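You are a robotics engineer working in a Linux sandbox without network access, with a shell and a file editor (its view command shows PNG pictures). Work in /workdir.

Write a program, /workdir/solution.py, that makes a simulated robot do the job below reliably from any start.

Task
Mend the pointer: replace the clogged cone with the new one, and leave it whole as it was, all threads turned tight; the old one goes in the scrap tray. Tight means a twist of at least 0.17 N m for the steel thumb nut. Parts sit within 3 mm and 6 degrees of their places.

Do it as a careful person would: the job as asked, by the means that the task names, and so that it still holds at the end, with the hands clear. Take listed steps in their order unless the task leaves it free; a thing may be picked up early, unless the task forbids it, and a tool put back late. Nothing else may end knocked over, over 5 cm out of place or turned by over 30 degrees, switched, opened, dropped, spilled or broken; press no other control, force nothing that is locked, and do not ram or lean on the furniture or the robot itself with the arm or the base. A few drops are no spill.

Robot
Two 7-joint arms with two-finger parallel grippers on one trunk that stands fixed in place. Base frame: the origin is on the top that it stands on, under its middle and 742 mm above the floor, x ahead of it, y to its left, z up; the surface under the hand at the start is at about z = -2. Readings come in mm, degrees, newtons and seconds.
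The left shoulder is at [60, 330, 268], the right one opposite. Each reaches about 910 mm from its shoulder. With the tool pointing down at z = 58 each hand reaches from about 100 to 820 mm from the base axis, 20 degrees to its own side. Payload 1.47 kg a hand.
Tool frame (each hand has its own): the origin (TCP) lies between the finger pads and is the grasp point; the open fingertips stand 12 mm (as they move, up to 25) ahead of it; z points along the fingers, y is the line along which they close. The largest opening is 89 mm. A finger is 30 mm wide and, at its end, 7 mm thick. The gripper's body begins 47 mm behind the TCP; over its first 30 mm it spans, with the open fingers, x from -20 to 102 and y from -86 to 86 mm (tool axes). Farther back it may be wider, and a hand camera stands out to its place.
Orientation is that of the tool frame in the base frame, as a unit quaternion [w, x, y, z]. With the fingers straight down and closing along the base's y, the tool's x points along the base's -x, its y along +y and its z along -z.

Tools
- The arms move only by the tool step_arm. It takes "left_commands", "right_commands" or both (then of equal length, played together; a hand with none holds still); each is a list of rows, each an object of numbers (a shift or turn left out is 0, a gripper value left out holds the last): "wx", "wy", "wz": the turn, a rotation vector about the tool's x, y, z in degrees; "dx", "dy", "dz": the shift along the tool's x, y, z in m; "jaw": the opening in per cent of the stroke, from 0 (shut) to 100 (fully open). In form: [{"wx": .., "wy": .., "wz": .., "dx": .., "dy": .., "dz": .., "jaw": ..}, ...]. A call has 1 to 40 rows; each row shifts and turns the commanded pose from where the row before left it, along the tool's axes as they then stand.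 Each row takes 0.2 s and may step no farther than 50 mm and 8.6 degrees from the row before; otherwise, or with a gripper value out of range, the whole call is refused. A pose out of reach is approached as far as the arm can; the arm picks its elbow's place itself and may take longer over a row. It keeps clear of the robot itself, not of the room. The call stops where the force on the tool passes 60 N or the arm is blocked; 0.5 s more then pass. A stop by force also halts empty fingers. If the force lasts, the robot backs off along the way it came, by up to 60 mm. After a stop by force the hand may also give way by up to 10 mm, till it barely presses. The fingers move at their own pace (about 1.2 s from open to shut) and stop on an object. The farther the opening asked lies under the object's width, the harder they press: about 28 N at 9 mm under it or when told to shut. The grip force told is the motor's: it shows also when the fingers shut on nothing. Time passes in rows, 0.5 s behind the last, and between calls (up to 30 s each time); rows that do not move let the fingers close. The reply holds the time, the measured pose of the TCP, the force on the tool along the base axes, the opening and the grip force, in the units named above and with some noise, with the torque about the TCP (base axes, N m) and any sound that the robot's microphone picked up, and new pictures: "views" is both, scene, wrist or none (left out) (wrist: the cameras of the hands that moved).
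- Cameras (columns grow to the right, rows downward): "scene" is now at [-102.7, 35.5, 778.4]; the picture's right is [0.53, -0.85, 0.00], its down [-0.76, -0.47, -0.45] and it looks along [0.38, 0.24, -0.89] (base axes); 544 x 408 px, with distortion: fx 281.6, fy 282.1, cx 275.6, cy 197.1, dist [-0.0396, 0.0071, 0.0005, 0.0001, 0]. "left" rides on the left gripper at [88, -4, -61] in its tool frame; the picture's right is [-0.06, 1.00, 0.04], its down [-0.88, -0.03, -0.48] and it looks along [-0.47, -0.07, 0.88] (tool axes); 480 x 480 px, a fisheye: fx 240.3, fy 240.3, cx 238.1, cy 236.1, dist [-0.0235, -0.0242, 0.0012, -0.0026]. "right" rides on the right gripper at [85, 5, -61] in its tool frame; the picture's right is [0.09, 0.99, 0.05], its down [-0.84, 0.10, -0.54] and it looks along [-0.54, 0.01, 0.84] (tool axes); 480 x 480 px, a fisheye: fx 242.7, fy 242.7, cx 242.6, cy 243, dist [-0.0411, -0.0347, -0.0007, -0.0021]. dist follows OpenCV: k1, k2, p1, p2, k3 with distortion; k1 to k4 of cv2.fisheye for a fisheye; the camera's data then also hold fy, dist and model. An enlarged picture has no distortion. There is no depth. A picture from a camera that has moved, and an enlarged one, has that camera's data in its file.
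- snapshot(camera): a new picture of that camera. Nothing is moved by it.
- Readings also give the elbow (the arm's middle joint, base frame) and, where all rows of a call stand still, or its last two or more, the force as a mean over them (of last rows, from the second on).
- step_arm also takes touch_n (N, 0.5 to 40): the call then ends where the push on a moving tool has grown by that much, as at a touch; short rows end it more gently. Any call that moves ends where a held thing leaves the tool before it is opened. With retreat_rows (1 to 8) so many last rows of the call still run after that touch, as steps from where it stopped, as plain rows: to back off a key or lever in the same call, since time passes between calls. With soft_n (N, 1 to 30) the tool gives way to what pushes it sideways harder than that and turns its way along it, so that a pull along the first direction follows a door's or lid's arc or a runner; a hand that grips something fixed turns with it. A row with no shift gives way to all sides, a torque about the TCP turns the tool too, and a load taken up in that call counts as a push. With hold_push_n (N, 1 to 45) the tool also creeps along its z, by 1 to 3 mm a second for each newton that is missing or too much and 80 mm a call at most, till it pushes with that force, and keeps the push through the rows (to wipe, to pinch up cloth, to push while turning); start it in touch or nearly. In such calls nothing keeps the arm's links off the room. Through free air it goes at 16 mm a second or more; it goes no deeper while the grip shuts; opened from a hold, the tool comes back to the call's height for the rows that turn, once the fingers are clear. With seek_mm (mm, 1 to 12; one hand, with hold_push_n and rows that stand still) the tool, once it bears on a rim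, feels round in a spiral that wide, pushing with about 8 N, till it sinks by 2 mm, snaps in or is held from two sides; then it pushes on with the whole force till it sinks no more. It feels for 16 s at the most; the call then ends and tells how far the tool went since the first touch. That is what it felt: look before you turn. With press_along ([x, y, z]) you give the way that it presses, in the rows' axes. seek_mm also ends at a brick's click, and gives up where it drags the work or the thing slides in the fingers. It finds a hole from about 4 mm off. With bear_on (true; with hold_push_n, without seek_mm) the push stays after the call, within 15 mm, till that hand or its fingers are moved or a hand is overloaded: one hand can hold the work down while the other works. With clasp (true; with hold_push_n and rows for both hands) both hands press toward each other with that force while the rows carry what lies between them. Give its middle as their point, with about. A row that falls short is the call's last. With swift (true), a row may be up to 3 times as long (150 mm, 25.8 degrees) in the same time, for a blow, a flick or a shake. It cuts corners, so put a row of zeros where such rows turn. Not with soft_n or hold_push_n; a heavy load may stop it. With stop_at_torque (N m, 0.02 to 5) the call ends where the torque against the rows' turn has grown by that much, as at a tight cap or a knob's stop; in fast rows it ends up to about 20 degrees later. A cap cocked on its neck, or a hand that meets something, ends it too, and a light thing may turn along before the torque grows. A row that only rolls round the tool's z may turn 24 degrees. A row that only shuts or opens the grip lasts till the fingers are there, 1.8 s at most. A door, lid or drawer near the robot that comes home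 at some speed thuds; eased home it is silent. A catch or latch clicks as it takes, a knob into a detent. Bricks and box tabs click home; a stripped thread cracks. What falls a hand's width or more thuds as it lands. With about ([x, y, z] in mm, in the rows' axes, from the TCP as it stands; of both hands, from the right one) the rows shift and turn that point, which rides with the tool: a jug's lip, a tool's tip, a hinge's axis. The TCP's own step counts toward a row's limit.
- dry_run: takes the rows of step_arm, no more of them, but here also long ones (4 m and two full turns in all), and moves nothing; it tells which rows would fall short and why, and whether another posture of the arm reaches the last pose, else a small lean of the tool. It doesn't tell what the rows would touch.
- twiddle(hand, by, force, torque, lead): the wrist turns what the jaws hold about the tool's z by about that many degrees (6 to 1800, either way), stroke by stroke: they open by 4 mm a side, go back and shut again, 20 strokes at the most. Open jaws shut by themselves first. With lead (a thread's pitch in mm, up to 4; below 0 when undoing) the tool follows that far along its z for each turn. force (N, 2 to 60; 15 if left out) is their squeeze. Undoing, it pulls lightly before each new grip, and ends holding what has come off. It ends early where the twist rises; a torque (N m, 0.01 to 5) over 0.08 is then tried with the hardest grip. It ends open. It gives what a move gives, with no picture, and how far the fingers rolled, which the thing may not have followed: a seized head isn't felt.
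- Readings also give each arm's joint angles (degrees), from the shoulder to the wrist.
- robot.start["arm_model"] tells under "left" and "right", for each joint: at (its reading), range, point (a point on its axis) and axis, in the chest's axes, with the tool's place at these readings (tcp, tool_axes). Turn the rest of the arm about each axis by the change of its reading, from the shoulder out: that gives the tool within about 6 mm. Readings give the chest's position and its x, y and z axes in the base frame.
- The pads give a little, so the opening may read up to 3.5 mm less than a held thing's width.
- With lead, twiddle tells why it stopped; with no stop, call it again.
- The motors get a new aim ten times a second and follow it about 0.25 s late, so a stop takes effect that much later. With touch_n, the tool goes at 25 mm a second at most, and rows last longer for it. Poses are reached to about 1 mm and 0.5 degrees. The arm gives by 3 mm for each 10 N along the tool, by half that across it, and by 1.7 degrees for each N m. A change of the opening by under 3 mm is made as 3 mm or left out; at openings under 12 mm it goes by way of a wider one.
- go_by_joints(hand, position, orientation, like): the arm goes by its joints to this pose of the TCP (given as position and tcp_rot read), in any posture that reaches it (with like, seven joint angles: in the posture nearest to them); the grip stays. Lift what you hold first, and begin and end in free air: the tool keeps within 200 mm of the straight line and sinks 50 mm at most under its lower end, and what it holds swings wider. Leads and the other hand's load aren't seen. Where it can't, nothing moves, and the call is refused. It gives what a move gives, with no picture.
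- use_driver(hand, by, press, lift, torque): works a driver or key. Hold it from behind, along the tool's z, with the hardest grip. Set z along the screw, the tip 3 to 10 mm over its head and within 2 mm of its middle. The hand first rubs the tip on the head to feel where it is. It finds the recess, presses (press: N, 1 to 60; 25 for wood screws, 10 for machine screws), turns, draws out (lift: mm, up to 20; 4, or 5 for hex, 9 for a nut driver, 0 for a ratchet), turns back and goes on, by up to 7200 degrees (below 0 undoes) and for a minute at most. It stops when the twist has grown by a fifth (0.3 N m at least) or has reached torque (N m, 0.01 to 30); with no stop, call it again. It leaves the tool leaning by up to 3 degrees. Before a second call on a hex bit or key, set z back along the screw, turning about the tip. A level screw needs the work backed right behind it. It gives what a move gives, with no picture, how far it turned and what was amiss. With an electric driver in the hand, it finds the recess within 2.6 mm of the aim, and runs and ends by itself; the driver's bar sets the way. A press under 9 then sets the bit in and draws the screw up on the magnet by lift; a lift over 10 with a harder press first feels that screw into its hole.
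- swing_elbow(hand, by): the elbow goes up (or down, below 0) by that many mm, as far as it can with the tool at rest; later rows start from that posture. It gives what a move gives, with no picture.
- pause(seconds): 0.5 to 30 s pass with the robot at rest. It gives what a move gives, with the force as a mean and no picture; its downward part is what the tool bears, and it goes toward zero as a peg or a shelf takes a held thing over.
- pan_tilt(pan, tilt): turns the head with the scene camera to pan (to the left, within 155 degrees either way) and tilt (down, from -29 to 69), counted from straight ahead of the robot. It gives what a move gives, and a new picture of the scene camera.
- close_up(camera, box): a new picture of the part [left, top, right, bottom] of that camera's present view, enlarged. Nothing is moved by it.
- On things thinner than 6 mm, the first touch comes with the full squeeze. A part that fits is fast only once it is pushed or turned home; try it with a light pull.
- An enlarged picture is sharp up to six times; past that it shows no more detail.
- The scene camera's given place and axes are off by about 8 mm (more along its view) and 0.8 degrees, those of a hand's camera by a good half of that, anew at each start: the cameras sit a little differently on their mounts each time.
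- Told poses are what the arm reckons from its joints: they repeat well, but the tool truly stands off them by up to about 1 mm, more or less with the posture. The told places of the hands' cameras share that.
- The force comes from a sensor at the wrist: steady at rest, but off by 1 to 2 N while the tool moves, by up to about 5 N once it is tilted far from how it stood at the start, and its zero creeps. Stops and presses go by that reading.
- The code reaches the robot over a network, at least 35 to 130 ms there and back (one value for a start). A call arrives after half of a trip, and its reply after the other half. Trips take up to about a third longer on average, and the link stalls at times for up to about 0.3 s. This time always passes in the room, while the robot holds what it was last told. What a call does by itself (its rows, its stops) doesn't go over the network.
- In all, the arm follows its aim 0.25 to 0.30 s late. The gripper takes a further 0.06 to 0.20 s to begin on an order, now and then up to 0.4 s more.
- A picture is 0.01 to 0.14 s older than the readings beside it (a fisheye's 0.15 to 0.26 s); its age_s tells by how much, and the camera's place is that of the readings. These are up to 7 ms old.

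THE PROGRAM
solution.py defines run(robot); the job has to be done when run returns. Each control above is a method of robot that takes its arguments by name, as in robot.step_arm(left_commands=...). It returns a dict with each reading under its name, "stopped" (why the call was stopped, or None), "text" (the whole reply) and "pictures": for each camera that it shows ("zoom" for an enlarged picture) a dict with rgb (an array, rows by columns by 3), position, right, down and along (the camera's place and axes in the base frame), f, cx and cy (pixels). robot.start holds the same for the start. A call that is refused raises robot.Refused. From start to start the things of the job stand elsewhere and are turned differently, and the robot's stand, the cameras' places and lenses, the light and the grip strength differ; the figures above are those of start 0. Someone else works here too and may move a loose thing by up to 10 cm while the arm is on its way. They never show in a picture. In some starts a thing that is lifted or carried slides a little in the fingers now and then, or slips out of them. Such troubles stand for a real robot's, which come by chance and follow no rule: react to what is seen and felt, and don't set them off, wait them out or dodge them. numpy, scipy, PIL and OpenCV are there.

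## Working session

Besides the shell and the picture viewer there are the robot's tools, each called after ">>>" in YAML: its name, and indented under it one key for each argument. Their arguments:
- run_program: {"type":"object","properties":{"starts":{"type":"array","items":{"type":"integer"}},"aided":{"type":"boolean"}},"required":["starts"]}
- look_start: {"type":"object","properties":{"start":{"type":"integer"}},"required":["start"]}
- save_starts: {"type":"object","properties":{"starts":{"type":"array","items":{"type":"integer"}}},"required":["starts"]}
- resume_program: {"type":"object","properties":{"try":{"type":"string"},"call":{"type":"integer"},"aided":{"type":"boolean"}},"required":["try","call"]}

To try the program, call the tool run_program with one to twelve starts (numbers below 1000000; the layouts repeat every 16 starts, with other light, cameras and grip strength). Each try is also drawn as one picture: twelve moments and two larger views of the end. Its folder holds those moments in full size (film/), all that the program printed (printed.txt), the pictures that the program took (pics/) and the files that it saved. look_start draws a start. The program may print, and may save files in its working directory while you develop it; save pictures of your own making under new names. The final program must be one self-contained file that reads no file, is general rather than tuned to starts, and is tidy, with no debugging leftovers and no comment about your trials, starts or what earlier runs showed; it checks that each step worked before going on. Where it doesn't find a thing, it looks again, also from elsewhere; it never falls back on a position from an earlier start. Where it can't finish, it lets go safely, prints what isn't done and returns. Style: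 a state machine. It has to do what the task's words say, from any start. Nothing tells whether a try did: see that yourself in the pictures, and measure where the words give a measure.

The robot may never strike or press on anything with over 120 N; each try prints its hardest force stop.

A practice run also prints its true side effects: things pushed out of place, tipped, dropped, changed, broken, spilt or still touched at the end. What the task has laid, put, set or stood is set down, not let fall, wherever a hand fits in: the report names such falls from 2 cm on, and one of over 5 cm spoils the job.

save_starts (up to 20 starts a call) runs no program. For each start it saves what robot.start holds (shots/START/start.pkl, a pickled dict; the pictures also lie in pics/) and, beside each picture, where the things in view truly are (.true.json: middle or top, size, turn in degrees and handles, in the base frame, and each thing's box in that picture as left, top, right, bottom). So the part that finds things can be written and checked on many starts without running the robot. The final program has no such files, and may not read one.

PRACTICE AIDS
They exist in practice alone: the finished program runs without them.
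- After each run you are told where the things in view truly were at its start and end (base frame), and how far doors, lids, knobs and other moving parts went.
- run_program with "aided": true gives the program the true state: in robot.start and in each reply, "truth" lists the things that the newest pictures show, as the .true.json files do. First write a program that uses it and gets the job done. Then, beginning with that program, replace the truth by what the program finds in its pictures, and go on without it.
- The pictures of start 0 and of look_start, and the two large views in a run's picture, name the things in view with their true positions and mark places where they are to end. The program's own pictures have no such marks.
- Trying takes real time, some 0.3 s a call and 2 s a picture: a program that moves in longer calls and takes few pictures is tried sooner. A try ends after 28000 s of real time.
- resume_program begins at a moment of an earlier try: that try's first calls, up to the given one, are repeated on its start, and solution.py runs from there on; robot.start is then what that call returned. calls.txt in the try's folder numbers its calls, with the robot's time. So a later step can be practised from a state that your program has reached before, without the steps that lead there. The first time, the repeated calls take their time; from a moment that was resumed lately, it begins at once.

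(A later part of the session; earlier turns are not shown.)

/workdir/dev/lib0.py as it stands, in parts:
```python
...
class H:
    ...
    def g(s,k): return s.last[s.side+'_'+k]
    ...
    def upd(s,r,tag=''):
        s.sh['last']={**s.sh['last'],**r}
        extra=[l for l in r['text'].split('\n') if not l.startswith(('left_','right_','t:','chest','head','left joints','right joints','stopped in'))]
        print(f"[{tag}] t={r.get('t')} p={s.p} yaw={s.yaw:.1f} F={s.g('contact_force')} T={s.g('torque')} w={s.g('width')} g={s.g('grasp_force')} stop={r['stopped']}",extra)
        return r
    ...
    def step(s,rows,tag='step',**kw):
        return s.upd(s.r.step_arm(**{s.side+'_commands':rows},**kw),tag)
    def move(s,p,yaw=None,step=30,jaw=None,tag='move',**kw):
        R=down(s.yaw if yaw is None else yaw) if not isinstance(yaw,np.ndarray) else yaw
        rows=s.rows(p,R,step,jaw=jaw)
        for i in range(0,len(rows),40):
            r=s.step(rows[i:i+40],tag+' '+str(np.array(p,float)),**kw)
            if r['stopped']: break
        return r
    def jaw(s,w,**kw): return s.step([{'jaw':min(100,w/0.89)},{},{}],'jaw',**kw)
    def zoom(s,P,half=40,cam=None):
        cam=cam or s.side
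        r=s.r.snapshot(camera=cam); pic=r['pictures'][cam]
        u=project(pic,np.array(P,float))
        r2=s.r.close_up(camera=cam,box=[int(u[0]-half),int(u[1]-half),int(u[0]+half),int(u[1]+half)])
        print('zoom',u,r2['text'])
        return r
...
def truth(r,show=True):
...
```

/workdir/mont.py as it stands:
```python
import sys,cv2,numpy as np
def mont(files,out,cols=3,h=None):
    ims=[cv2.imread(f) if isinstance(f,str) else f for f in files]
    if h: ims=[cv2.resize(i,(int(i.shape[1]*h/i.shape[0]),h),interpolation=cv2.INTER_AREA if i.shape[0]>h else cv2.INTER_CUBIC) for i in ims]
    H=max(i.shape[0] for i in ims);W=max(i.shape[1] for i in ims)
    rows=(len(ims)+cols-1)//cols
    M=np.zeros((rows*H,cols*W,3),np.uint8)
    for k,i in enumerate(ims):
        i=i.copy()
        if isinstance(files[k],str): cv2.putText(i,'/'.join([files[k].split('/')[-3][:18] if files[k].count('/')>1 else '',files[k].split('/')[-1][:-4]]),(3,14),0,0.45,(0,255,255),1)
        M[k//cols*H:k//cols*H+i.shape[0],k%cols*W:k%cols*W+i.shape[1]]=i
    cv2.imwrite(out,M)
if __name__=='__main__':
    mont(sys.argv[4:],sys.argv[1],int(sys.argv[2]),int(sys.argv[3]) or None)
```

View /tmp/m.png

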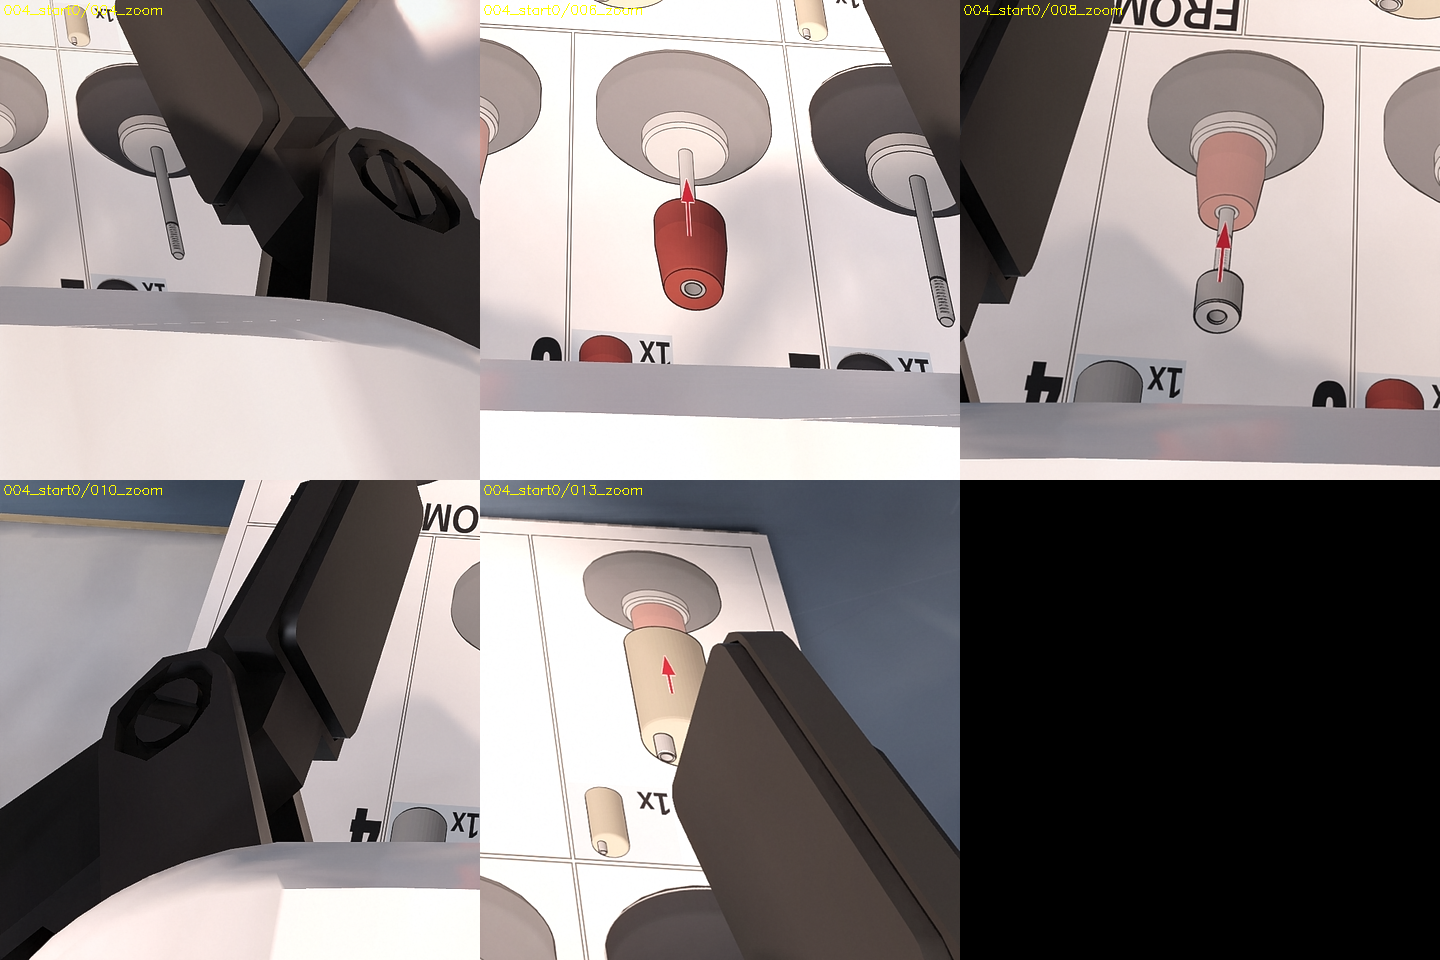

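View /workdir/runs/004_start0/film.png

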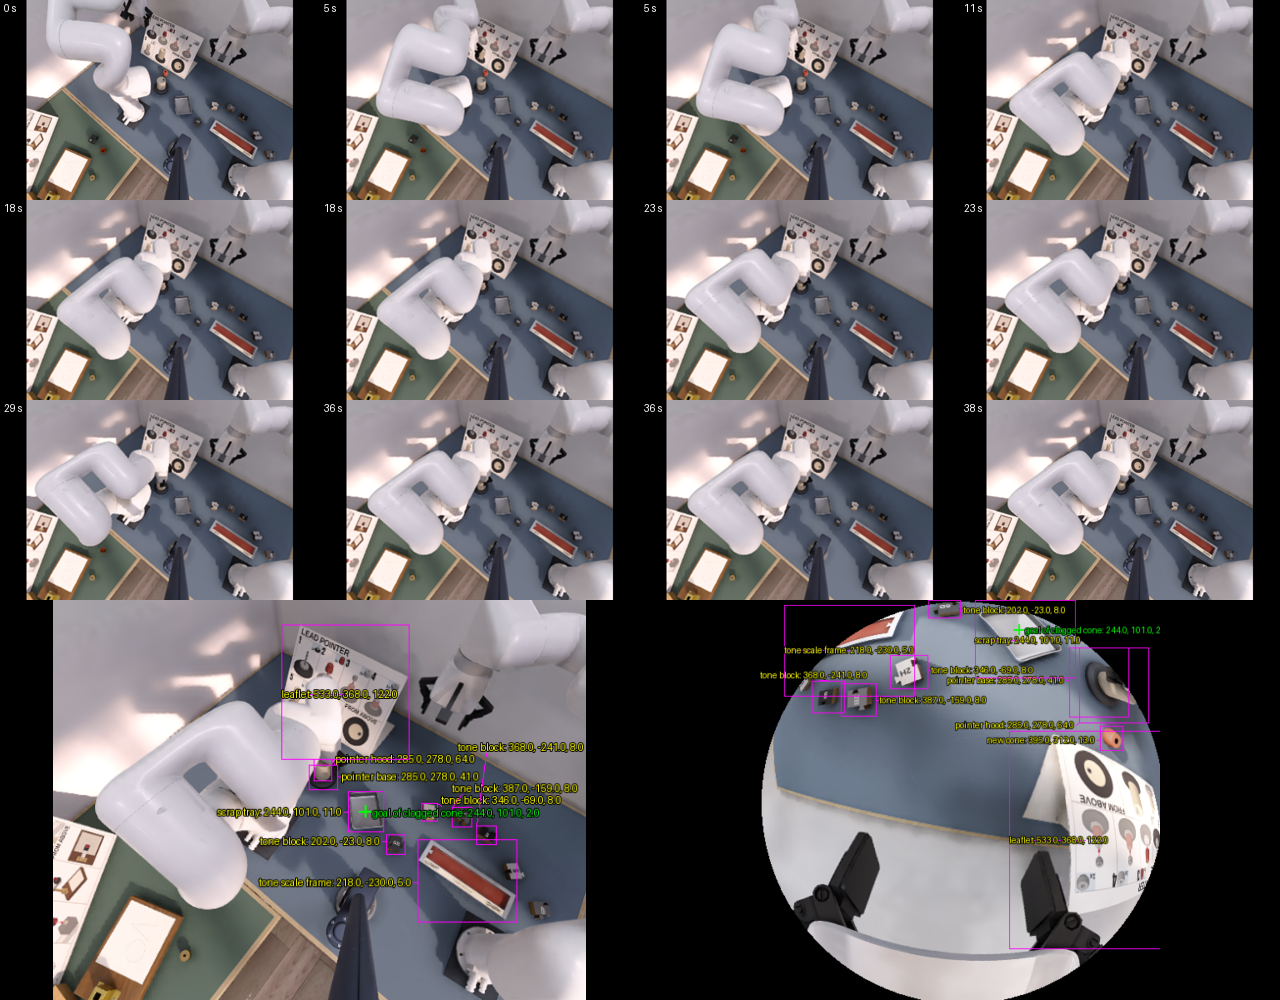

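>>> save_starts:
  starts: [16,21,27,37,43,53]

```text
shots/16: start.pkl, pics/000_scene.true.json, pics/000_right.true.json, pics/000_left.true.json
shots/21: start.pkl, pics/000_scene.true.json, pics/000_right.true.json, pics/000_left.true.json
shots/27: start.pkl, pics/000_scene.true.json, pics/000_right.true.json, pics/000_left.true.json
shots/37: start.pkl, pics/000_scene.true.json, pics/000_right.true.json, pics/000_left.true.json
shots/43: start.pkl, pics/000_scene.true.json, pics/000_right.true.json, pics/000_left.true.json
shots/53: start.pkl, pics/000_scene.true.json, pics/000_right.true.json, pics/000_left.true.json
```

```bash
cd /workdir; cat > /tmp/a.py <<'E'
import json,pickle,numpy as np,cv2
for s in [0,16,5,21,37,53,11,27,43]:
    d=pickle.load(open(f'shots/{s}/start.pkl','rb'))
    th={}
    for c in ['scene','left','right']:
        for t in json.load(open(f'shots/{s}/pics/000_{c}.true.json'))['things']:
            if 'centre' in t and not t['name'].startswith('tone'): th[(t['name'],tuple(t['centre']))]=t
    print('==',s,d['left_position'],d['left_tcp_rot'],d['left_joint angles'],d['right_position'],d.get('head pan, tilt'),d['chest position'])
    print('   ',[(t['name'],t['centre'],t['size'][0],t['yaw'],t['tilt']) for k,t in sorted(th.items())])
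E
python3 /tmp/a.py
```

```text
== 0 [411.2, 491.1, 320.7] [-0.001, 0.001, 1.0, 0.0] [-46.9, -19.1, 18.8, 119.9, 6.1, 78.4, 149.6] [462.1, 33.2, 266.0] [31.8, 63.4] [0.2, 0.1, 268.2]
    [('leaflet', [533.0, 368.0, 122.0], 392.0, -96.0, 0), ('new cone', [395.0, 312.0, 13.0], 36.0, -89.0, 0), ('pointer base', [286.0, 278.0, 41.0], 96.0, -79.0, 0), ('pointer hood', [286.0, 278.0, 64.0], 54.0, -79.0, 0), ('scrap tray', [244.0, 101.0, 11.0], 117.0, -144.0, 0)]
== 16 [361.9, 528.6, 350.5] [0.0, 0.0, 1.0, 0.0] [-54.9, -23.7, 16.8, 118.8, 6.8, 84.0, 139.9] [462.2, 20.3, 304.4] [21.1, 61.7] [0.1, -0.1, 267.9]
    [('leaflet', [533.0, 368.0, 122.0], 392.0, -96.0, 0), ('new cone', [395.0, 312.0, 13.0], 36.0, -89.0, 0), ('pointer base', [286.0, 278.0, 41.0], 96.0, -79.0, 0), ('pointer hood', [286.0, 278.0, 64.0], 54.0, -79.0, 0), ('scrap tray', [244.0, 101.0, 11.0], 117.0, -144.0, 0)]
== 5 [68.1, 730.5, 300.1] [0.0, 0.0, 1.0, 0.0] [-89.6, -15.2, 0.7, 120.8, 0.2, 74.4, 91.0] [463.0, 0.7, 320.6] [50.8, 66.2] [-0.2, 0.2, 267.9]
    [('new cone', [152.0, 466.0, 8.0], 36.0, -145.0, 0), ('pointer hood', [187.0, 349.0, 58.0], 52.0, -76.0, 0), ('scrap tray', [243.0, 185.0, 7.0], 115.0, -58.0, 0)]
== 21 [68.3, 730.2, 345.3] [0.0, 0.0, 1.0, 0.0] [-85.9, -15.1, -2.5, 113.4, -0.6, 81.7, 91.7] [387.4, 57.5, 343.1] [32.5, 56.1] [0.0, -0.0, 268.0]
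    [('new cone', [152.0, 466.0, 8.0], 36.0, -145.0, 0), ('pointer hood', [187.0, 349.0, 58.0], 52.0, -76.0, 0), ('scrap tray', [242.0, 185.0, 7.0], 115.0, -58.0, 0)]
== 37 [68.5, 730.5, 296.2] [0.0, 0.0, 1.0, 0.0] [-89.6, -15.2, 0.7, 121.5, 0.2, 73.7, 91.0] [528.4, 9.4, 291.5] [42.0, 68.8] [0.0, -0.0, 268.0]
    [('new cone', [152.0, 466.0, 8.0], 36.0, -145.0, 0), ('pointer hood', [187.0, 349.0, 58.0], 52.0, -76.0, 0), ('scrap tray', [242.0, 185.0, 7.0], 115.0, -58.0, 0)]
== 53 [68.7, 730.8, 333.4] [0.0, 0.001, 1.0, 0.001] [-86.4, -15.3, -2.1, 115.5, -0.5, 79.7, 91.7] [462.3, 29.0, 342.1] [34.9, 63.0] [-0.2, -0.0, 267.9]
    [('new cone', [152.0, 466.0, 8.0], 36.0, -145.0, 0), ('pointer hood', [187.0, 349.0, 58.0], 52.0, -76.0, 0), ('scrap tray', [243.0, 185.0, 7.0], 115.0, -58.0, 0)]
== 11 [421.1, 482.2, 290.9] [-0.002, -0.001, 1.0, 0.0] [-62.4, -20.7, 34.0, 123.4, 11.7, 74.4, 146.7] [462.4, 10.4, 325.5] [44.2, 68.8] [0.2, -0.1, 268.2]
    [('leaflet', [415.0, 282.0, 134.0], 436.0, -96.0, 0), ('new cone', [21.0, 185.0, 12.0], 36.0, 45.0, 0), ('pointer hood', [188.0, 185.0, 62.0], 54.0, -76.0, 0), ('scrap tray', [212.0, 45.0, 10.0], 111.0, -103.0, 0)]
== 27 [390.6, 455.3, 312.1] [0.0, -0.001, 1.0, 0.0] [-49.0, -26.9, 22.6, 126.6, 10.2, 78.7, 149.4] [387.9, 55.2, 321.3] [16.6, 60.8] [-0.0, 0.1, 268.1]
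    [('leaflet', [415.0, 282.0, 134.0], 436.0, -96.0, 0), ('new cone', [21.0, 185.0, 12.0], 36.0, 45.0, 0), ('pointer base', [188.0, 185.0, 40.0], 96.0, -76.0, 0), ('pointer hood', [188.0, 185.0, 62.0], 54.0, -76.0, 0), ('scrap tray', [212.0, 45.0, 10.0], 111.0, -103.0, 0)]
== 43 [371.5, 543.2, 327.6] [0.0, 0.0, 1.0, 0.0] [-55.9, -20.9, 17.8, 120.3, 6.4, 79.8, 139.6] [386.8, 61.1, 240.9] [29.3, 69.2] [-0.0, -0.1, 268.1]
    [('leaflet', [415.0, 282.0, 134.0], 436.0, -96.0, 0), ('new cone', [21.0, 185.0, 12.0], 36.0, 45.0, 0), ('pointer base', [188.0, 185.0, 40.0], 96.0, -76.0, 0), ('pointer hood', [188.0, 185.0, 62.0], 54.0, -76.0, 0), ('scrap tray', [212.0, 45.0, 10.0], 111.0, -103.0, 0)]
```

```bash
cd /workdir; cat >> dev/lib0.py <<'E'
def side_R(az,el):
    """tool pointing along azimuth az, dipping by el, camera up"""
    a,e=np.radians(az),np.radians(el)
    z=np.array([np.cos(a)*np.cos(e),np.sin(a)*np.cos(e),-np.sin(e)])
    x=np.array([np.cos(a)*np.sin(e),np.sin(a)*np.sin(e),np.cos(e)])
    return np.stack([x,np.cross(z,x),z],1)
def Rq(R):
    q=Rot.from_matrix(R).as_quat(); return [float(q[3]),float(q[0]),float(q[1]),float(q[2])]
class Kin:
    def __init__(s,start,side):
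        m=start['arm_model'][side]; c=np.array(start['chest position'])
        s.at=np.array(m['at']); s.lo,s.hi=np.array(m['range']).T
        s.pt=np.array(m['point'])+c; s.ax=np.array(m['axis']); s.ax/=np.linalg.norm(s.ax,axis=1)[:,None]
        s.tcp=np.array(m['tcp'])+c; s.R0=np.array(m['tool_axes']).T
    def fk(s,q):
        R=np.eye(3); t=np.zeros(3); P=[];A=[]
        Rs=Rot.from_rotvec(s.ax*np.radians(np.array(q)-s.at)[:,None]).as_matrix()
        for i in range(7):
            P.append(R@s.pt[i]+t);A.append(R@s.ax[i])
            t=t+R@(s.pt[i]-Rs[i]@s.pt[i]); R=R@Rs[i]
        return R@s.tcp+t,R@s.R0,np.array(P),np.array(A)
    def ik(s,p,R,q,it=60):
        q=np.array(q,float)
        for _ in range(it):
            pp,RR,P,A=s.fk(q)
            e=np.r_[(p-pp)/300,Rot.from_matrix(R@RR.T).as_rotvec()]
            if np.linalg.norm(e)<1e-3: return q
            J=np.vstack([np.cross(A,pp-P).T/300,A.T])
            dq=np.degrees(J.T@np.linalg.solve(J@J.T+1e-3*np.eye(6),e))
            q=np.clip(q+dq*min(1,25/np.abs(dq).max()),s.lo+2,s.hi-2)
        return None
E
cat > /tmp/a.py <<'E'
import sys,pickle; sys.path.insert(0,'dev')
from lib0 import *
d=pickle.load(open('shots/0/start.pkl','rb'))
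K=Kin(d,'left'); print(K.fk([-28.7, -52.1, 51.1, 171.0, 46.7, 57.7, 159.3])); print(K.fk(np.zeros(7)))
K=Kin(d,'right'); print(K.fk(np.zeros(7)))
rng=np.random.default_rng(0)
for p,az in (([286,258,40],80),([260,18,40],90),([281,430,40],80)):
  print(p)
  for i in range(40):
    q=K.ik(np.array(p,float),side_R(az,22),rng.uniform(K.lo,K.hi)*[.6,.6,.5,1,1,1,1])
    if q is not None and abs(q[2])<70: print(q.round(),K.fk(q)[2][[3,4,6]].round().tolist())
E
python3 /tmp/a.py
```

```text
(array([286.13, 277.9 ,  92.05]), array([[-1.  ,  0.  ,  0.01],
       [ 0.  ,  1.  , -0.  ],
       [-0.01, -0.  , -1.  ]]), array([[  60.2 ,  330.1 ,  268.2 ],
       [  60.2 ,  330.1 ,  268.2 ],
       [-142.6 ,  219.  ,  448.22],
       [-105.22,  192.91,  474.28],
       [ 213.19,  251.79,  338.37],
       [ 213.19,  251.79,  338.37],
       [ 285.  ,  278.35,  241.84]]), array([[ 0.  ,  0.  , -1.  ],
       [-0.48,  0.88,  0.  ],
       [ 0.69,  0.38, -0.61],
       [ 0.12,  0.78,  0.61],
       [-0.8 , -0.3 ,  0.53],
       [-0.35,  0.94, -0.01],
       [-0.01,  0.  ,  1.  ]]))
(array([ -40.73,  330.17, 1150.57]), array([[-1.,  0.,  0.],
       [-0., -1.,  0.],
       [ 0.,  0.,  1.]]), array([[  60.2 ,  330.1 ,  268.2 ],
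       [  60.2 ,  330.1 ,  268.2 ],
       [  60.2 ,  330.05,  561.25],
       [ 112.71,  330.1 ,  561.27],
       [  35.22,  330.08,  903.78],
       [  35.22,  330.08,  903.78],
       [ -40.76,  330.11, 1000.77]]), array([[ 0.,  0., -1.],
       [-0.,  1.,  0.],
       [ 0., -0., -1.],
       [-0.,  1., -0.],
       [ 0.,  0., -1.],
       [-0.,  1., -0.],
       [-0., -0., -1.]]))
(array([ -40.89, -329.91, 1150.55]), array([[-1.,  0., -0.],
       [-0., -1., -0.],
       [-0., -0.,  1.]]), array([[  60.2 , -329.9 ,  268.2 ],
       [  60.2 , -329.9 ,  268.2 ],
       [  60.17, -329.86,  561.22],
       [ 112.61, -329.91,  561.23],
       [  35.1 , -329.9 ,  903.74],
       [  35.1 , -329.9 ,  903.74],
       [ -40.94, -329.91, 1000.75]]), array([[ 0.,  0.,  1.],
       [ 0.,  1.,  0.],
       [-0., -0.,  1.],
       [-0.,  1.,  0.],
       [-0., -0.,  1.],
       [-0.,  1.,  0.],
       [-0., -0.,  1.]]))
[286, 258, 40]
[ 25.  46.  40. 116. 163.  35. 159.] [[262.0, -197.0, 443.0], [278.0, 54.0, 198.0], [262.0, 121.0, 96.0]]
[  62.   36.    4.  119.  160.   43. -173.] [[158.0, -141.0, 476.0], [242.0, 62.0, 202.0], [262.0, 121.0, 96.0]]
[  62.   36.    4.  119.  160.   43. -173.] [[158.0, -141.0, 476.0], [242.0, 62.0, 202.0], [262.0, 121.0, 96.0]]
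[  62.   36.    4.  119.  160.   43. -173.] [[158.0, -141.0, 476.0], [242.0, 62.0, 202.0], [262.0, 121.0, 96.0]]
[ 100.   42.  -34.  121.  161.   50. -150.] [[51.0, -101.0, 458.0], [213.0, 64.0, 193.0], [262.0, 121.0, 96.0]]
[  62.   36.    4.  119.  160.   43. -173.] [[158.0, -141.0, 476.0], [242.0, 62.0, 202.0], [262.0, 121.0, 96.0]]
[  8.  92.  69. 124.   2. -51. -87.] [[343.0, -241.0, 240.0], [171.0, 44.0, 128.0], [262.0, 121.0, 96.0]]
[ 44.  57.  20. 121. -18. -58. -15.] [[243.0, -127.0, 388.0], [222.0, 9.0, 65.0], [262.0, 121.0, 96.0]]
[ 46.  56.  18. 121. -18. -59. -14.] [[238.0, -124.0, 389.0], [224.0, 9.0, 64.0], [262.0, 121.0, 96.0]]
[ 89.  62. -33. 117. -18. -70.  31.] [[95.0, -51.0, 365.0], [281.0, 2.0, 72.0], [262.0, 121.0, 96.0]]
[ 18.  74.  52. 124.  -8. -52. -55.] [[323.0, -200.0, 320.0], [182.0, 28.0, 93.0], [262.0, 121.0, 96.0]]
[ 10.  87.  65. 124.  -0. -51. -79.] [[341.0, -233.0, 261.0], [172.0, 40.0, 119.0], [262.0, 121.0, 96.0]]
[ 41.  39.  25. 117. 161.  38. 173.] [[214.0, -169.0, 466.0], [260.0, 59.0, 202.0], [262.0, 121.0, 96.0]]
[ 13.  56.  52. 115. 167.  31. 142.] [[306.0, -230.0, 404.0], [297.0, 46.0, 188.0], [262.0, 121.0, 96.0]]
[ 18.  74.  53. 124.  -8. -52. -57.] [[324.0, -201.0, 318.0], [181.0, 28.0, 94.0], [262.0, 121.0, 96.0]]
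[260, 18, 40]
[ 152.  104.  -49.  165. -159.  107.  -92.] [[-163.0, -164.0, 163.0], [184.0, -210.0, 136.0], [260.0, -121.0, 96.0]]
[  1.  54.  20. 155. -58. -64. -34.] [[326.0, -305.0, 401.0], [217.0, -234.0, 74.0], [260.0, -121.0, 96.0]]
[ 11.  52.  13. 154. -58. -70. -29.] [[316.0, -269.0, 408.0], [223.0, -236.0, 71.0], [260.0, -121.0, 96.0]]
[-51.  85.  61. 142. 173.   3.  78.] [[281.0, -530.0, 267.0], [334.0, -217.0, 117.0], [260.0, -121.0, 96.0]]
[ 17.  51.   8. 153. -57. -74. -26.] [[307.0, -245.0, 411.0], [227.0, -236.0, 69.0], [260.0, -121.0, 96.0]]
[-51.  85.  61. 142. 173.   3.  78.] [[281.0, -530.0, 267.0], [334.0, -217.0, 117.0], [260.0, -121.0, 96.0]]
[  89.   23.  -47.  160.  130.   78. -165.] [[102.0, -182.0, 523.0], [241.0, -183.0, 201.0], [260.0, -121.0, 96.0]]
[-27.  67.  39. 160. -51. -43. -57.] [[329.0, -431.0, 347.0], [196.0, -226.0, 94.0], [260.0, -121.0, 96.0]]
[ -7.  57.  26. 156. -58. -58. -40.] [[332.0, -341.0, 390.0], [212.0, -233.0, 78.0], [260.0, -121.0, 96.0]]
[  66.   18.  -27.  159.  127.   71. -171.] [[136.0, -218.0, 533.0], [247.0, -183.0, 202.0], [260.0, -121.0, 96.0]]
[-46.  83.  54. 165. -17. -30. -96.] [[295.0, -513.0, 275.0], [184.0, -208.0, 140.0], [260.0, -121.0, 96.0]]
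[281, 430, 40]
[ 81.  74. -22.  75. -20. -40.  33.] [[125.0, -42.0, 305.0], [278.0, 174.0, 74.0], [257.0, 293.0, 96.0]]
[  68.   61.    7.   70.  164.   19. -173.] [[157.0, -66.0, 366.0], [237.0, 234.0, 202.0], [257.0, 293.0, 96.0]]
[ 63.  71.  13.  79. -12. -36.  -6.] [[184.0, -63.0, 314.0], [228.0, 178.0, 62.0], [257.0, 293.0, 96.0]]
[ 60.  63.  19.  69. 167.  17. 173.] [[187.0, -76.0, 359.0], [255.0, 231.0, 202.0], [257.0, 293.0, 96.0]]
[  96.   65.  -32.   74.  160.   27. -134.] [[56.0, -44.0, 350.0], [191.0, 234.0, 182.0], [257.0, 293.0, 96.0]]
[ 51.  76.  36.  80.  -3. -35. -37.] [[221.0, -81.0, 298.0], [193.0, 190.0, 76.0], [257.0, 293.0, 96.0]]
[ 43.  85.  58.  80.   8. -35. -69.] [[246.0, -98.0, 265.0], [170.0, 207.0, 107.0], [257.0, 293.0, 96.0]]
[ 60.  63.  19.  69. 167.  17. 173.] [[187.0, -76.0, 359.0], [255.0, 231.0, 202.0], [257.0, 293.0, 96.0]]
[ 61.  72.  16.  79. -11. -36. -10.] [[190.0, -66.0, 313.0], [223.0, 179.0, 63.0], [257.0, 293.0, 96.0]]
[  80.   60.   -9.   72.  161.   22. -156.] [[117.0, -55.0, 368.0], [216.0, 236.0, 197.0], [257.0, 293.0, 96.0]]
```

```bash
cd /workdir; cat > dev/e1.py <<'E'
def run(robot):
    sh={'last':robot.start}; L=H(robot,'left',sh); R=H(robot,'right',sh)
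    L.move([200,650,330],0)
    r=robot.pan_tilt(pan=-10,tilt=45); pic=r['pictures']['scene']; print({k:v for k,v in pic.items() if k!='rgb'})
    C=pic['position']
    P=np.array([230,20,450.])
    R.move([330,0,400],0)
    v=(P+[0,-60,0]-C); v/=np.linalg.norm(v)
    z=np.array([0,1,0.]); z-=v*(z@v); z/=np.linalg.norm(z)
    K=Kin(robot.start,'right')
    for name,x in (('side',np.cross(v,z)),('front',-v)):
        M=np.stack([x,np.cross(z,x),z],1)
        try:
            R.upd(robot.go_by_joints(hand='right',position=list(P),orientation=Rq(M)),'gbj'); print(R.g('joint angles'))
        except robot.Refused as e: print('refused',e); continue
        for w in ((0,) if name=='side' else (0,22,60)):
            R.jaw(w)
            R.zoom(P-z*90,85,'scene')
    print(robot.dry_run(right_commands=[{'dz':0.3},{'dz':0.3},{'dx':-0.3}]))
E
cat dev/lib0.py dev/e1.py > solution.py
```

```text
(no output)
```

>>> run_program:
  starts: [0]
  aided: true

```text
start 0: the program ran to its end; ended at 20 s after 18 calls; force stops 0; side effects: none; picture: runs/006_start0/film.png
truly, at the start (base frame, mm): new cone middle [395.0, 312.0, 13.0], turned -89.0 degrees; pointer hood middle [286.0, 278.0, 64.0], turned -79.0 degrees; scrap tray top [244.0, 101.0, 2.0], turned -144.0 degrees; leaflet middle [533.0, 368.0, 122.0], turned -96.0 degrees; tone block middle [346.0, -69.0, 8.0], turned -69.0 degrees; tone block middle [387.0, -159.0, 8.0], turned 0.0 degrees; scrap tray middle [244.0, 101.0, 11.0], turned -144.0 degrees; tone block middle [202.0, -23.0, 8.0], turned -79.0 degrees; tone block middle [368.0, -241.0, 8.0], turned 175.0 degrees; pointer base middle [286.0, 278.0, 41.0], turned -79.0 degrees; tone scale frame middle [218.0, -230.0, 5.0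], turned -96.0 degrees
truly, at the end (base frame, mm): new cone middle [395.0, 312.0, 13.0], turned -89.0 degrees; pointer hood middle [286.0, 278.0, 64.0], turned -79.0 degrees; scrap tray top [244.0, 101.0, 2.0], turned -144.0 degrees; tone block middle [202.0, -23.0, 8.0], turned -79.0 degrees
[move [200. 650. 330.]] t=2.4 p=[199.2 650.3 329.5] yaw=-0.1 F=[0.0, -0.1, 0.0] T=[0.03, 0.02, -0.01] w=88.8 g=0.1 stop=None []
{'position': array([-72.7, -15.3, 803.4]), 'right': array([-0.17, -0.98,  0.  ]), 'down': array([-0.7 ,  0.12, -0.71]), 'along': array([ 0.69, -0.12, -0.71]), 'f': 281.6, 'cx': 275.6, 'cy': 197.1, 'fy': 282.1, 'dist': array([-0.04,  0.01,  0.  ,  0.  ,  0.  ]), 'model': 'radial', 'age_s': 0.091}
[move [330.   0. 400.]] t=6.1 p=[329.3  -0.1 400. ] yaw=-0.0 F=[0.4, 0.3, -0.3] T=[-0.05, 0.07, 0.0] w=88.8 g=0.0 stop=None []
[gbj] t=8.9 p=[229.6  20.1 449.6] yaw=180.0 F=[2.1, -0.4, 1.8] T=[-0.26, 0.01, 0.32] w=88.8 g=0.0 stop=None []
[52.2, -55.6, -1.2, 157.6, 101.5, 37.4, -57.7]
[jaw] t=11.3 p=[229.9  20.  449.5] yaw=-179.9 F=[2.1, -0.5, 1.8] T=[-0.26, 0.01, 0.32] w=0.0 g=20.2 stop=None []
zoom [276.83 216.02] 2.40 times; it has an f, cx and cy of its own
[gbj] t=14.2 p=[229.8  20.  449.7] yaw=-4.6 F=[1.8, 0.0, 1.9] T=[-0.26, 0.02, 0.26] w=0.0 g=20.9 stop=None []
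[50.1, -55.7, 0.2, 157.7, 101.8, 38.6, -146.9]
[jaw] t=15.4 p=[229.8  20.  449.7] yaw=-4.8 F=[1.9, -0.1, 1.9] T=[-0.27, 0.02, 0.28] w=0.0 g=20.1 stop=None []
zoom [276.83 216.02] 2.40 times; it has an f, cx and cy of its own
[jaw] t=17.6 p=[229.8  20.  449.6] yaw=-4.8 F=[1.7, -0.3, 2.0] T=[-0.28, 0.02, 0.26] w=22.0 g=0.0 stop=None []
zoom [276.83 216.02] 2.40 times; it has an f, cx and cy of its own
[jaw] t=19.7 p=[229.8  20.  449.6] yaw=-4.8 F=[1.8, 0.0, 2.0] T=[-0.29, 0.02, 0.27] w=60.0 g=0.1 stop=None []
zoom [276.83 216.02] 2.40 times; it has an f, cx and cy of its own
{'stopped': None, 'text': 'right hand would fall short: row 2, 3 (row 2: the arm would meet the other arm; short by 184.0 mm and 0.0 degrees; no clear posture reaches the last pose from here)', 'right hand would fall short': 'row 2, 3 (row 2: the arm would meet the other arm; short by 184.0 mm and 0.0 degrees; no clear posture reaches the last pose from here)', 'truth': [{'name': 'new cone', 'centre': [395.0, 312.0, 13.0], 'size': [36.0, 36.0, 31.0], 'yaw': -89.0, 'tilt': 0, 'foot_top_z': [-2.0, 29.0]}, {'name': 'pointer hood', 'centre': [286.0, 278.0, 64.0], 'size': [54.0, 54.0, 90.0], 'yaw': -79.0, 'tilt': 0, 'foot_top_z': [19.0, 109.0]}, {'name': 'scrap tray', 'top': [244.0, 101.0, 2.0], 'size': [109.0, 85.0], 'yaw': -144.0}, {'name': 'tone block', 'centre': [202.0, -23.0, 8.0], 'size': [40.0, 42.0, 20.0], 'yaw': -79.0, 'tilt': 0, 'foot_top_z': [-2.0, 18.0]}], 'pictures': {}}
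```

```bash
cd /workdir; d=$(ls -d runs/* | tail -1); python3 mont.py /tmp/m.png 2 600 $d/pics/*zoom*.png
```

```text
(no output)
```

View /tmp/m.png

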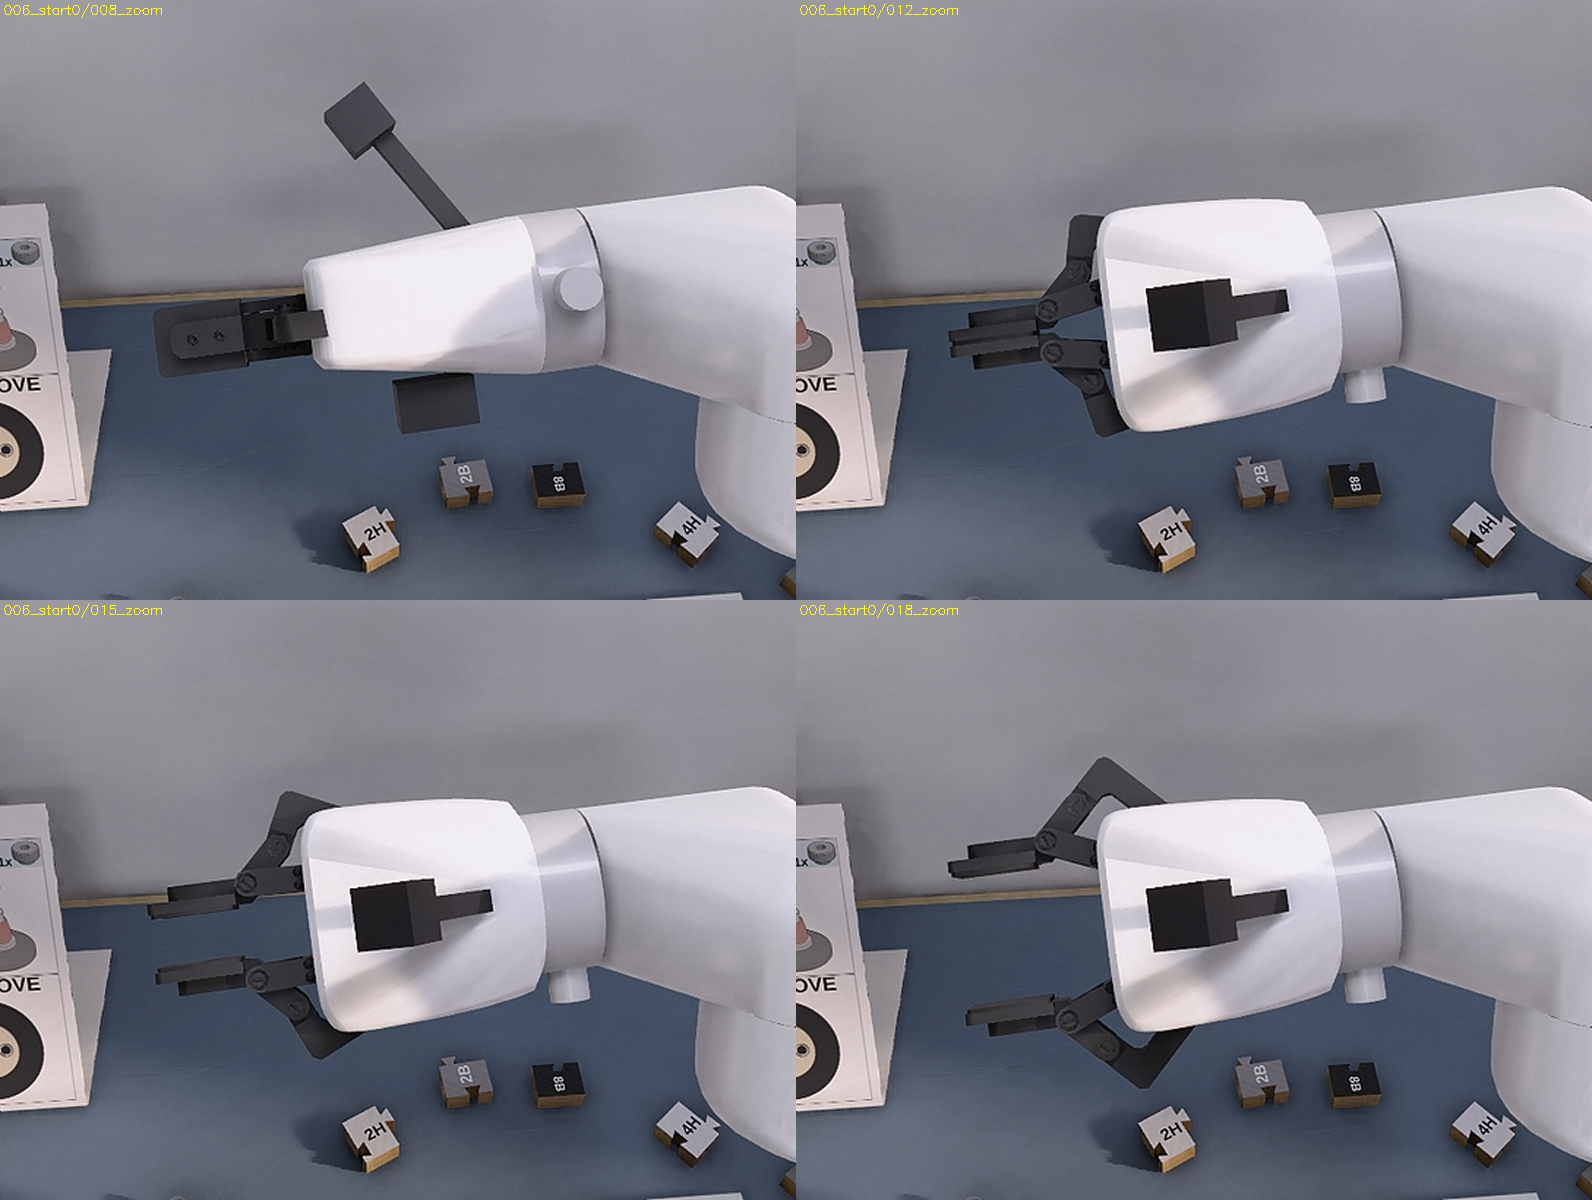

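```bash
cd /workdir; cat >> dev/lib0.py <<'E'
def lean_R(az,el):
    """tool pointing along azimuth az, dipping by el, camera to its left"""
    a,e=np.radians(az),np.radians(el)
    z=np.array([np.cos(a)*np.cos(e),np.sin(a)*np.cos(e),-np.sin(e)])
    x=np.array([-np.sin(a),np.cos(a),0])
    return np.stack([x,np.cross(z,x),z],1)
E
cat > dev/e1.py <<'E'
def run(robot):
    sh={'last':robot.start}; L=H(robot,'left',sh); R=H(robot,'right',sh)
    T=truth(robot.start)
    c=np.array(T['pointer hood']['centre']); x,y=c[:2]
    az=90; M=lean_R(az,45); u=np.array([np.cos(np.radians(az)),np.sin(np.radians(az)),0])
    tipmid=np.array([x,y,19+4.5])-u*36
    P=tipmid-M[:,2]*24.4
    R.move(P-u*30+[0,0,120],M,jaw=0); print(R.g('joint angles'))
    R.move(P+[0,0,12],M,step=15)
    R.zoom([x,y-30,19],70)
    R.move(P+[0,0,-8],M,step=1,touch_n=3)
    L.move([x,y+40,200],-90)
    L.zoom([x,y-30,19],60)
    L.move([x,y,150],-90)
    L.move([x,y,92],-90,step=15);print(L.g('joint angles'))
    L.jaw(40)
    r=R.step([{}]*10,hold_push_n=25,press_along=list(R.R.T@[0,0,-1]),bear_on=True,views='both'); truth(r)
    for i in range(14):
        r=L.step([{'dz':-0.001}],views='scene'); truth(r); print('   R',R.p,R.g('contact_force'))
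        if i>3 and L.g('contact_force')[2]>-3: break
    R.zoom([x,y-30,19],70)
    L.move([x,y,190],-90,step=10)
    truth(L.zoom([x,y,60],70))
    R.zoom([x,y,50],90)
E
cat dev/lib0.py dev/e1.py > solution.py
```

```text
(no output)
```

>>> run_program:
  starts: [0]
  aided: true

```text
start 0: the program ran to its end; ended at 31 s after 28 calls; force stops 0; side effects: lp base is still touched; lp hood is still touched; picture: runs/007_start0/film.png
truly, at the start (base frame, mm): new cone middle [395.0, 312.0, 13.0], turned -89.0 degrees; pointer hood middle [286.0, 278.0, 64.0], turned -79.0 degrees; scrap tray top [244.0, 101.0, 2.0], turned -144.0 degrees; leaflet middle [533.0, 368.0, 122.0], turned -96.0 degrees; tone block middle [346.0, -69.0, 8.0], turned -69.0 degrees; tone block middle [387.0, -159.0, 8.0], turned 0.0 degrees; scrap tray middle [244.0, 101.0, 11.0], turned -144.0 degrees; tone block middle [202.0, -23.0, 8.0], turned -79.0 degrees; tone block middle [368.0, -241.0, 8.0], turned 175.0 degrees; pointer base middle [286.0, 278.0, 41.0], turned -79.0 degrees; tone scale frame middle [218.0, -230.0, 5.0], turned -96.0 degrees
truly, at the end (base frame, mm): new cone middle [395.0, 312.0, 13.0], turned -89.0 degrees; clamp collar middle [285.0, 280.0, 64.0], turned -78.0 degrees; steel thumb nut middle [285.0, 280.0, 79.0], turned -78.0 degrees; pointer hood middle [286.0, 279.0, 162.0], turned -79.0 degrees; clogged cone middle [285.0, 280.0, 42.0], turned -78.0 degrees; scrap tray top [244.0, 101.0, 2.0], turned -144.0 degrees; pointer base middle [285.0, 280.0, 41.0], turned -78.0 degrees; scrap tray middle [244.0, 101.0, 11.0], turned -144.0 degrees; tone block middle [202.0, -23.0, 8.0], turned -79.0 degrees; leaflet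 middle [533.0, 368.0, 122.0], turned -96.0 degrees; tone block middle [346.0, -69.0, 8.0], turned -69.0 degrees; tone block middle [387.0, -159.0, 8.0], turned 0.0 degrees
85.0] {}
    TRUE scrap tray [244.0, 101.0, 11.0] [117.0, 92.0, 27.0] -144.0 0 [-2.0, 25.0] {}
   R [285.7 225.9  38. ] [-1.0, -9.5, 23.2]
[step] t=26.2 p=[284.6 278.4  92.3] yaw=-89.8 F=[3.6, 2.3, -14.0] T=[0.07, -0.22, 0.07] w=52.8 g=27.7 stop=None []
    TRUE new cone [395.0, 312.0, 13.0] [36.0, 36.0, 31.0] -89.0 0 [-2.0, 29.0] {}
    TRUE pointer hood [285.0, 279.0, 64.0] [54.0, 54.0, 90.0] -79.0 0 [19.0, 109.0] {}
    TRUE pointer base [285.0, 279.0, 41.0] [96.0, 96.0, 87.0] -78.0 0 [-2.0, 85.0] {}
    TRUE scrap tray [244.0, 101.0, 11.0] [117.0, 92.0, 27.0] -144.0 0 [-2.0, 25.0] {}
   R [285.6 225.9  38. ] [-0.9, -9.7, 23.5]
[step] t=27.1 p=[284.6 278.7  92.3] yaw=-89.8 F=[2.3, 2.0, -15.6] T=[0.05, -0.26, 0.05] w=52.8 g=28.1 stop=None []
    TRUE new cone [395.0, 312.0, 13.0] [36.0, 36.0, 31.0] -89.0 0 [-2.0, 29.0] {}
    TRUE pointer hood [285.0, 279.0, 64.0] [54.0, 54.0, 90.0] -79.0 0 [19.0, 109.0] {}
    TRUE pointer base [285.0, 279.0, 42.0] [96.0, 96.0, 87.0] -78.0 0 [-2.0, 85.0] {}
    TRUE scrap tray [244.0, 101.0, 11.0] [117.0, 92.0, 27.0] -144.0 0 [-2.0, 25.0] {}
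   R [285.6 226.2  38. ] [-1.0, -10.2, 25.2]
[step] t=27.9 p=[286.1 277.1 100.7] yaw=-90.0 F=[-0.1, 0.0, -0.2] T=[0.01, 0.0, -0.01] w=52.8 g=27.6 stop=None ['heard: pop']
    TRUE new cone [395.0, 312.0, 13.0] [36.0, 36.0, 31.0] -89.0 0 [-2.0, 29.0] {}
    TRUE pointer hood [286.0, 278.0, 73.0] [54.0, 54.0, 90.0] -79.0 0 [27.0, 118.0] {}
    TRUE pointer base [285.0, 280.0, 41.0] [96.0, 96.0, 87.0] -78.0 0 [-2.0, 85.0] {}
    TRUE scrap tray [244.0, 101.0, 11.0] [117.0, 92.0, 27.0] -144.0 0 [-2.0, 25.0] {}
   R [285.7 226.2  37.8] [-0.9, -10.1, 24.7]
zoom [230.68 288.26] 2.99 times; it has an f, cx and cy of its own
[move [286. 278. 190.]] t=30.6 p=[285.8 278.1 190. ] yaw=-89.8 F=[-0.1, -0.4, -0.2] T=[0.05, -0.02, 0.0] w=52.8 g=27.5 stop=None []
zoom [258.4  220.67] 3.13 times; it has an f, cx and cy of its own
    TRUE new cone [395.0, 312.0, 13.0] [36.0, 36.0, 31.0] -89.0 0 [-2.0, 29.0] {}
    TRUE clamp collar [285.0, 280.0, 64.0] [23.0, 22.0, 14.0] -78.0 0 [57.0, 72.0] {}
    TRUE pointer hood [286.0, 279.0, 162.0] [54.0, 54.0, 90.0] -79.0 1 [117.0, 208.0] {}
    TRUE clogged cone [285.0, 280.0, 42.0] [36.0, 36.0, 31.0] -78.0 0 [27.0, 57.0] {}
    TRUE pointer base [285.0, 280.0, 41.0] [96.0, 96.0, 87.0] -78.0 0 [-2.0, 85.0] {}
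    TRUE scrap tray [244.0, 101.0, 11.0] [117.0, 92.0, 27.0] -144.0 0 [-2.0, 25.0] {}
zoom [313.84 295.48] 1.75 times; it has an f, cx and cy of its own
```

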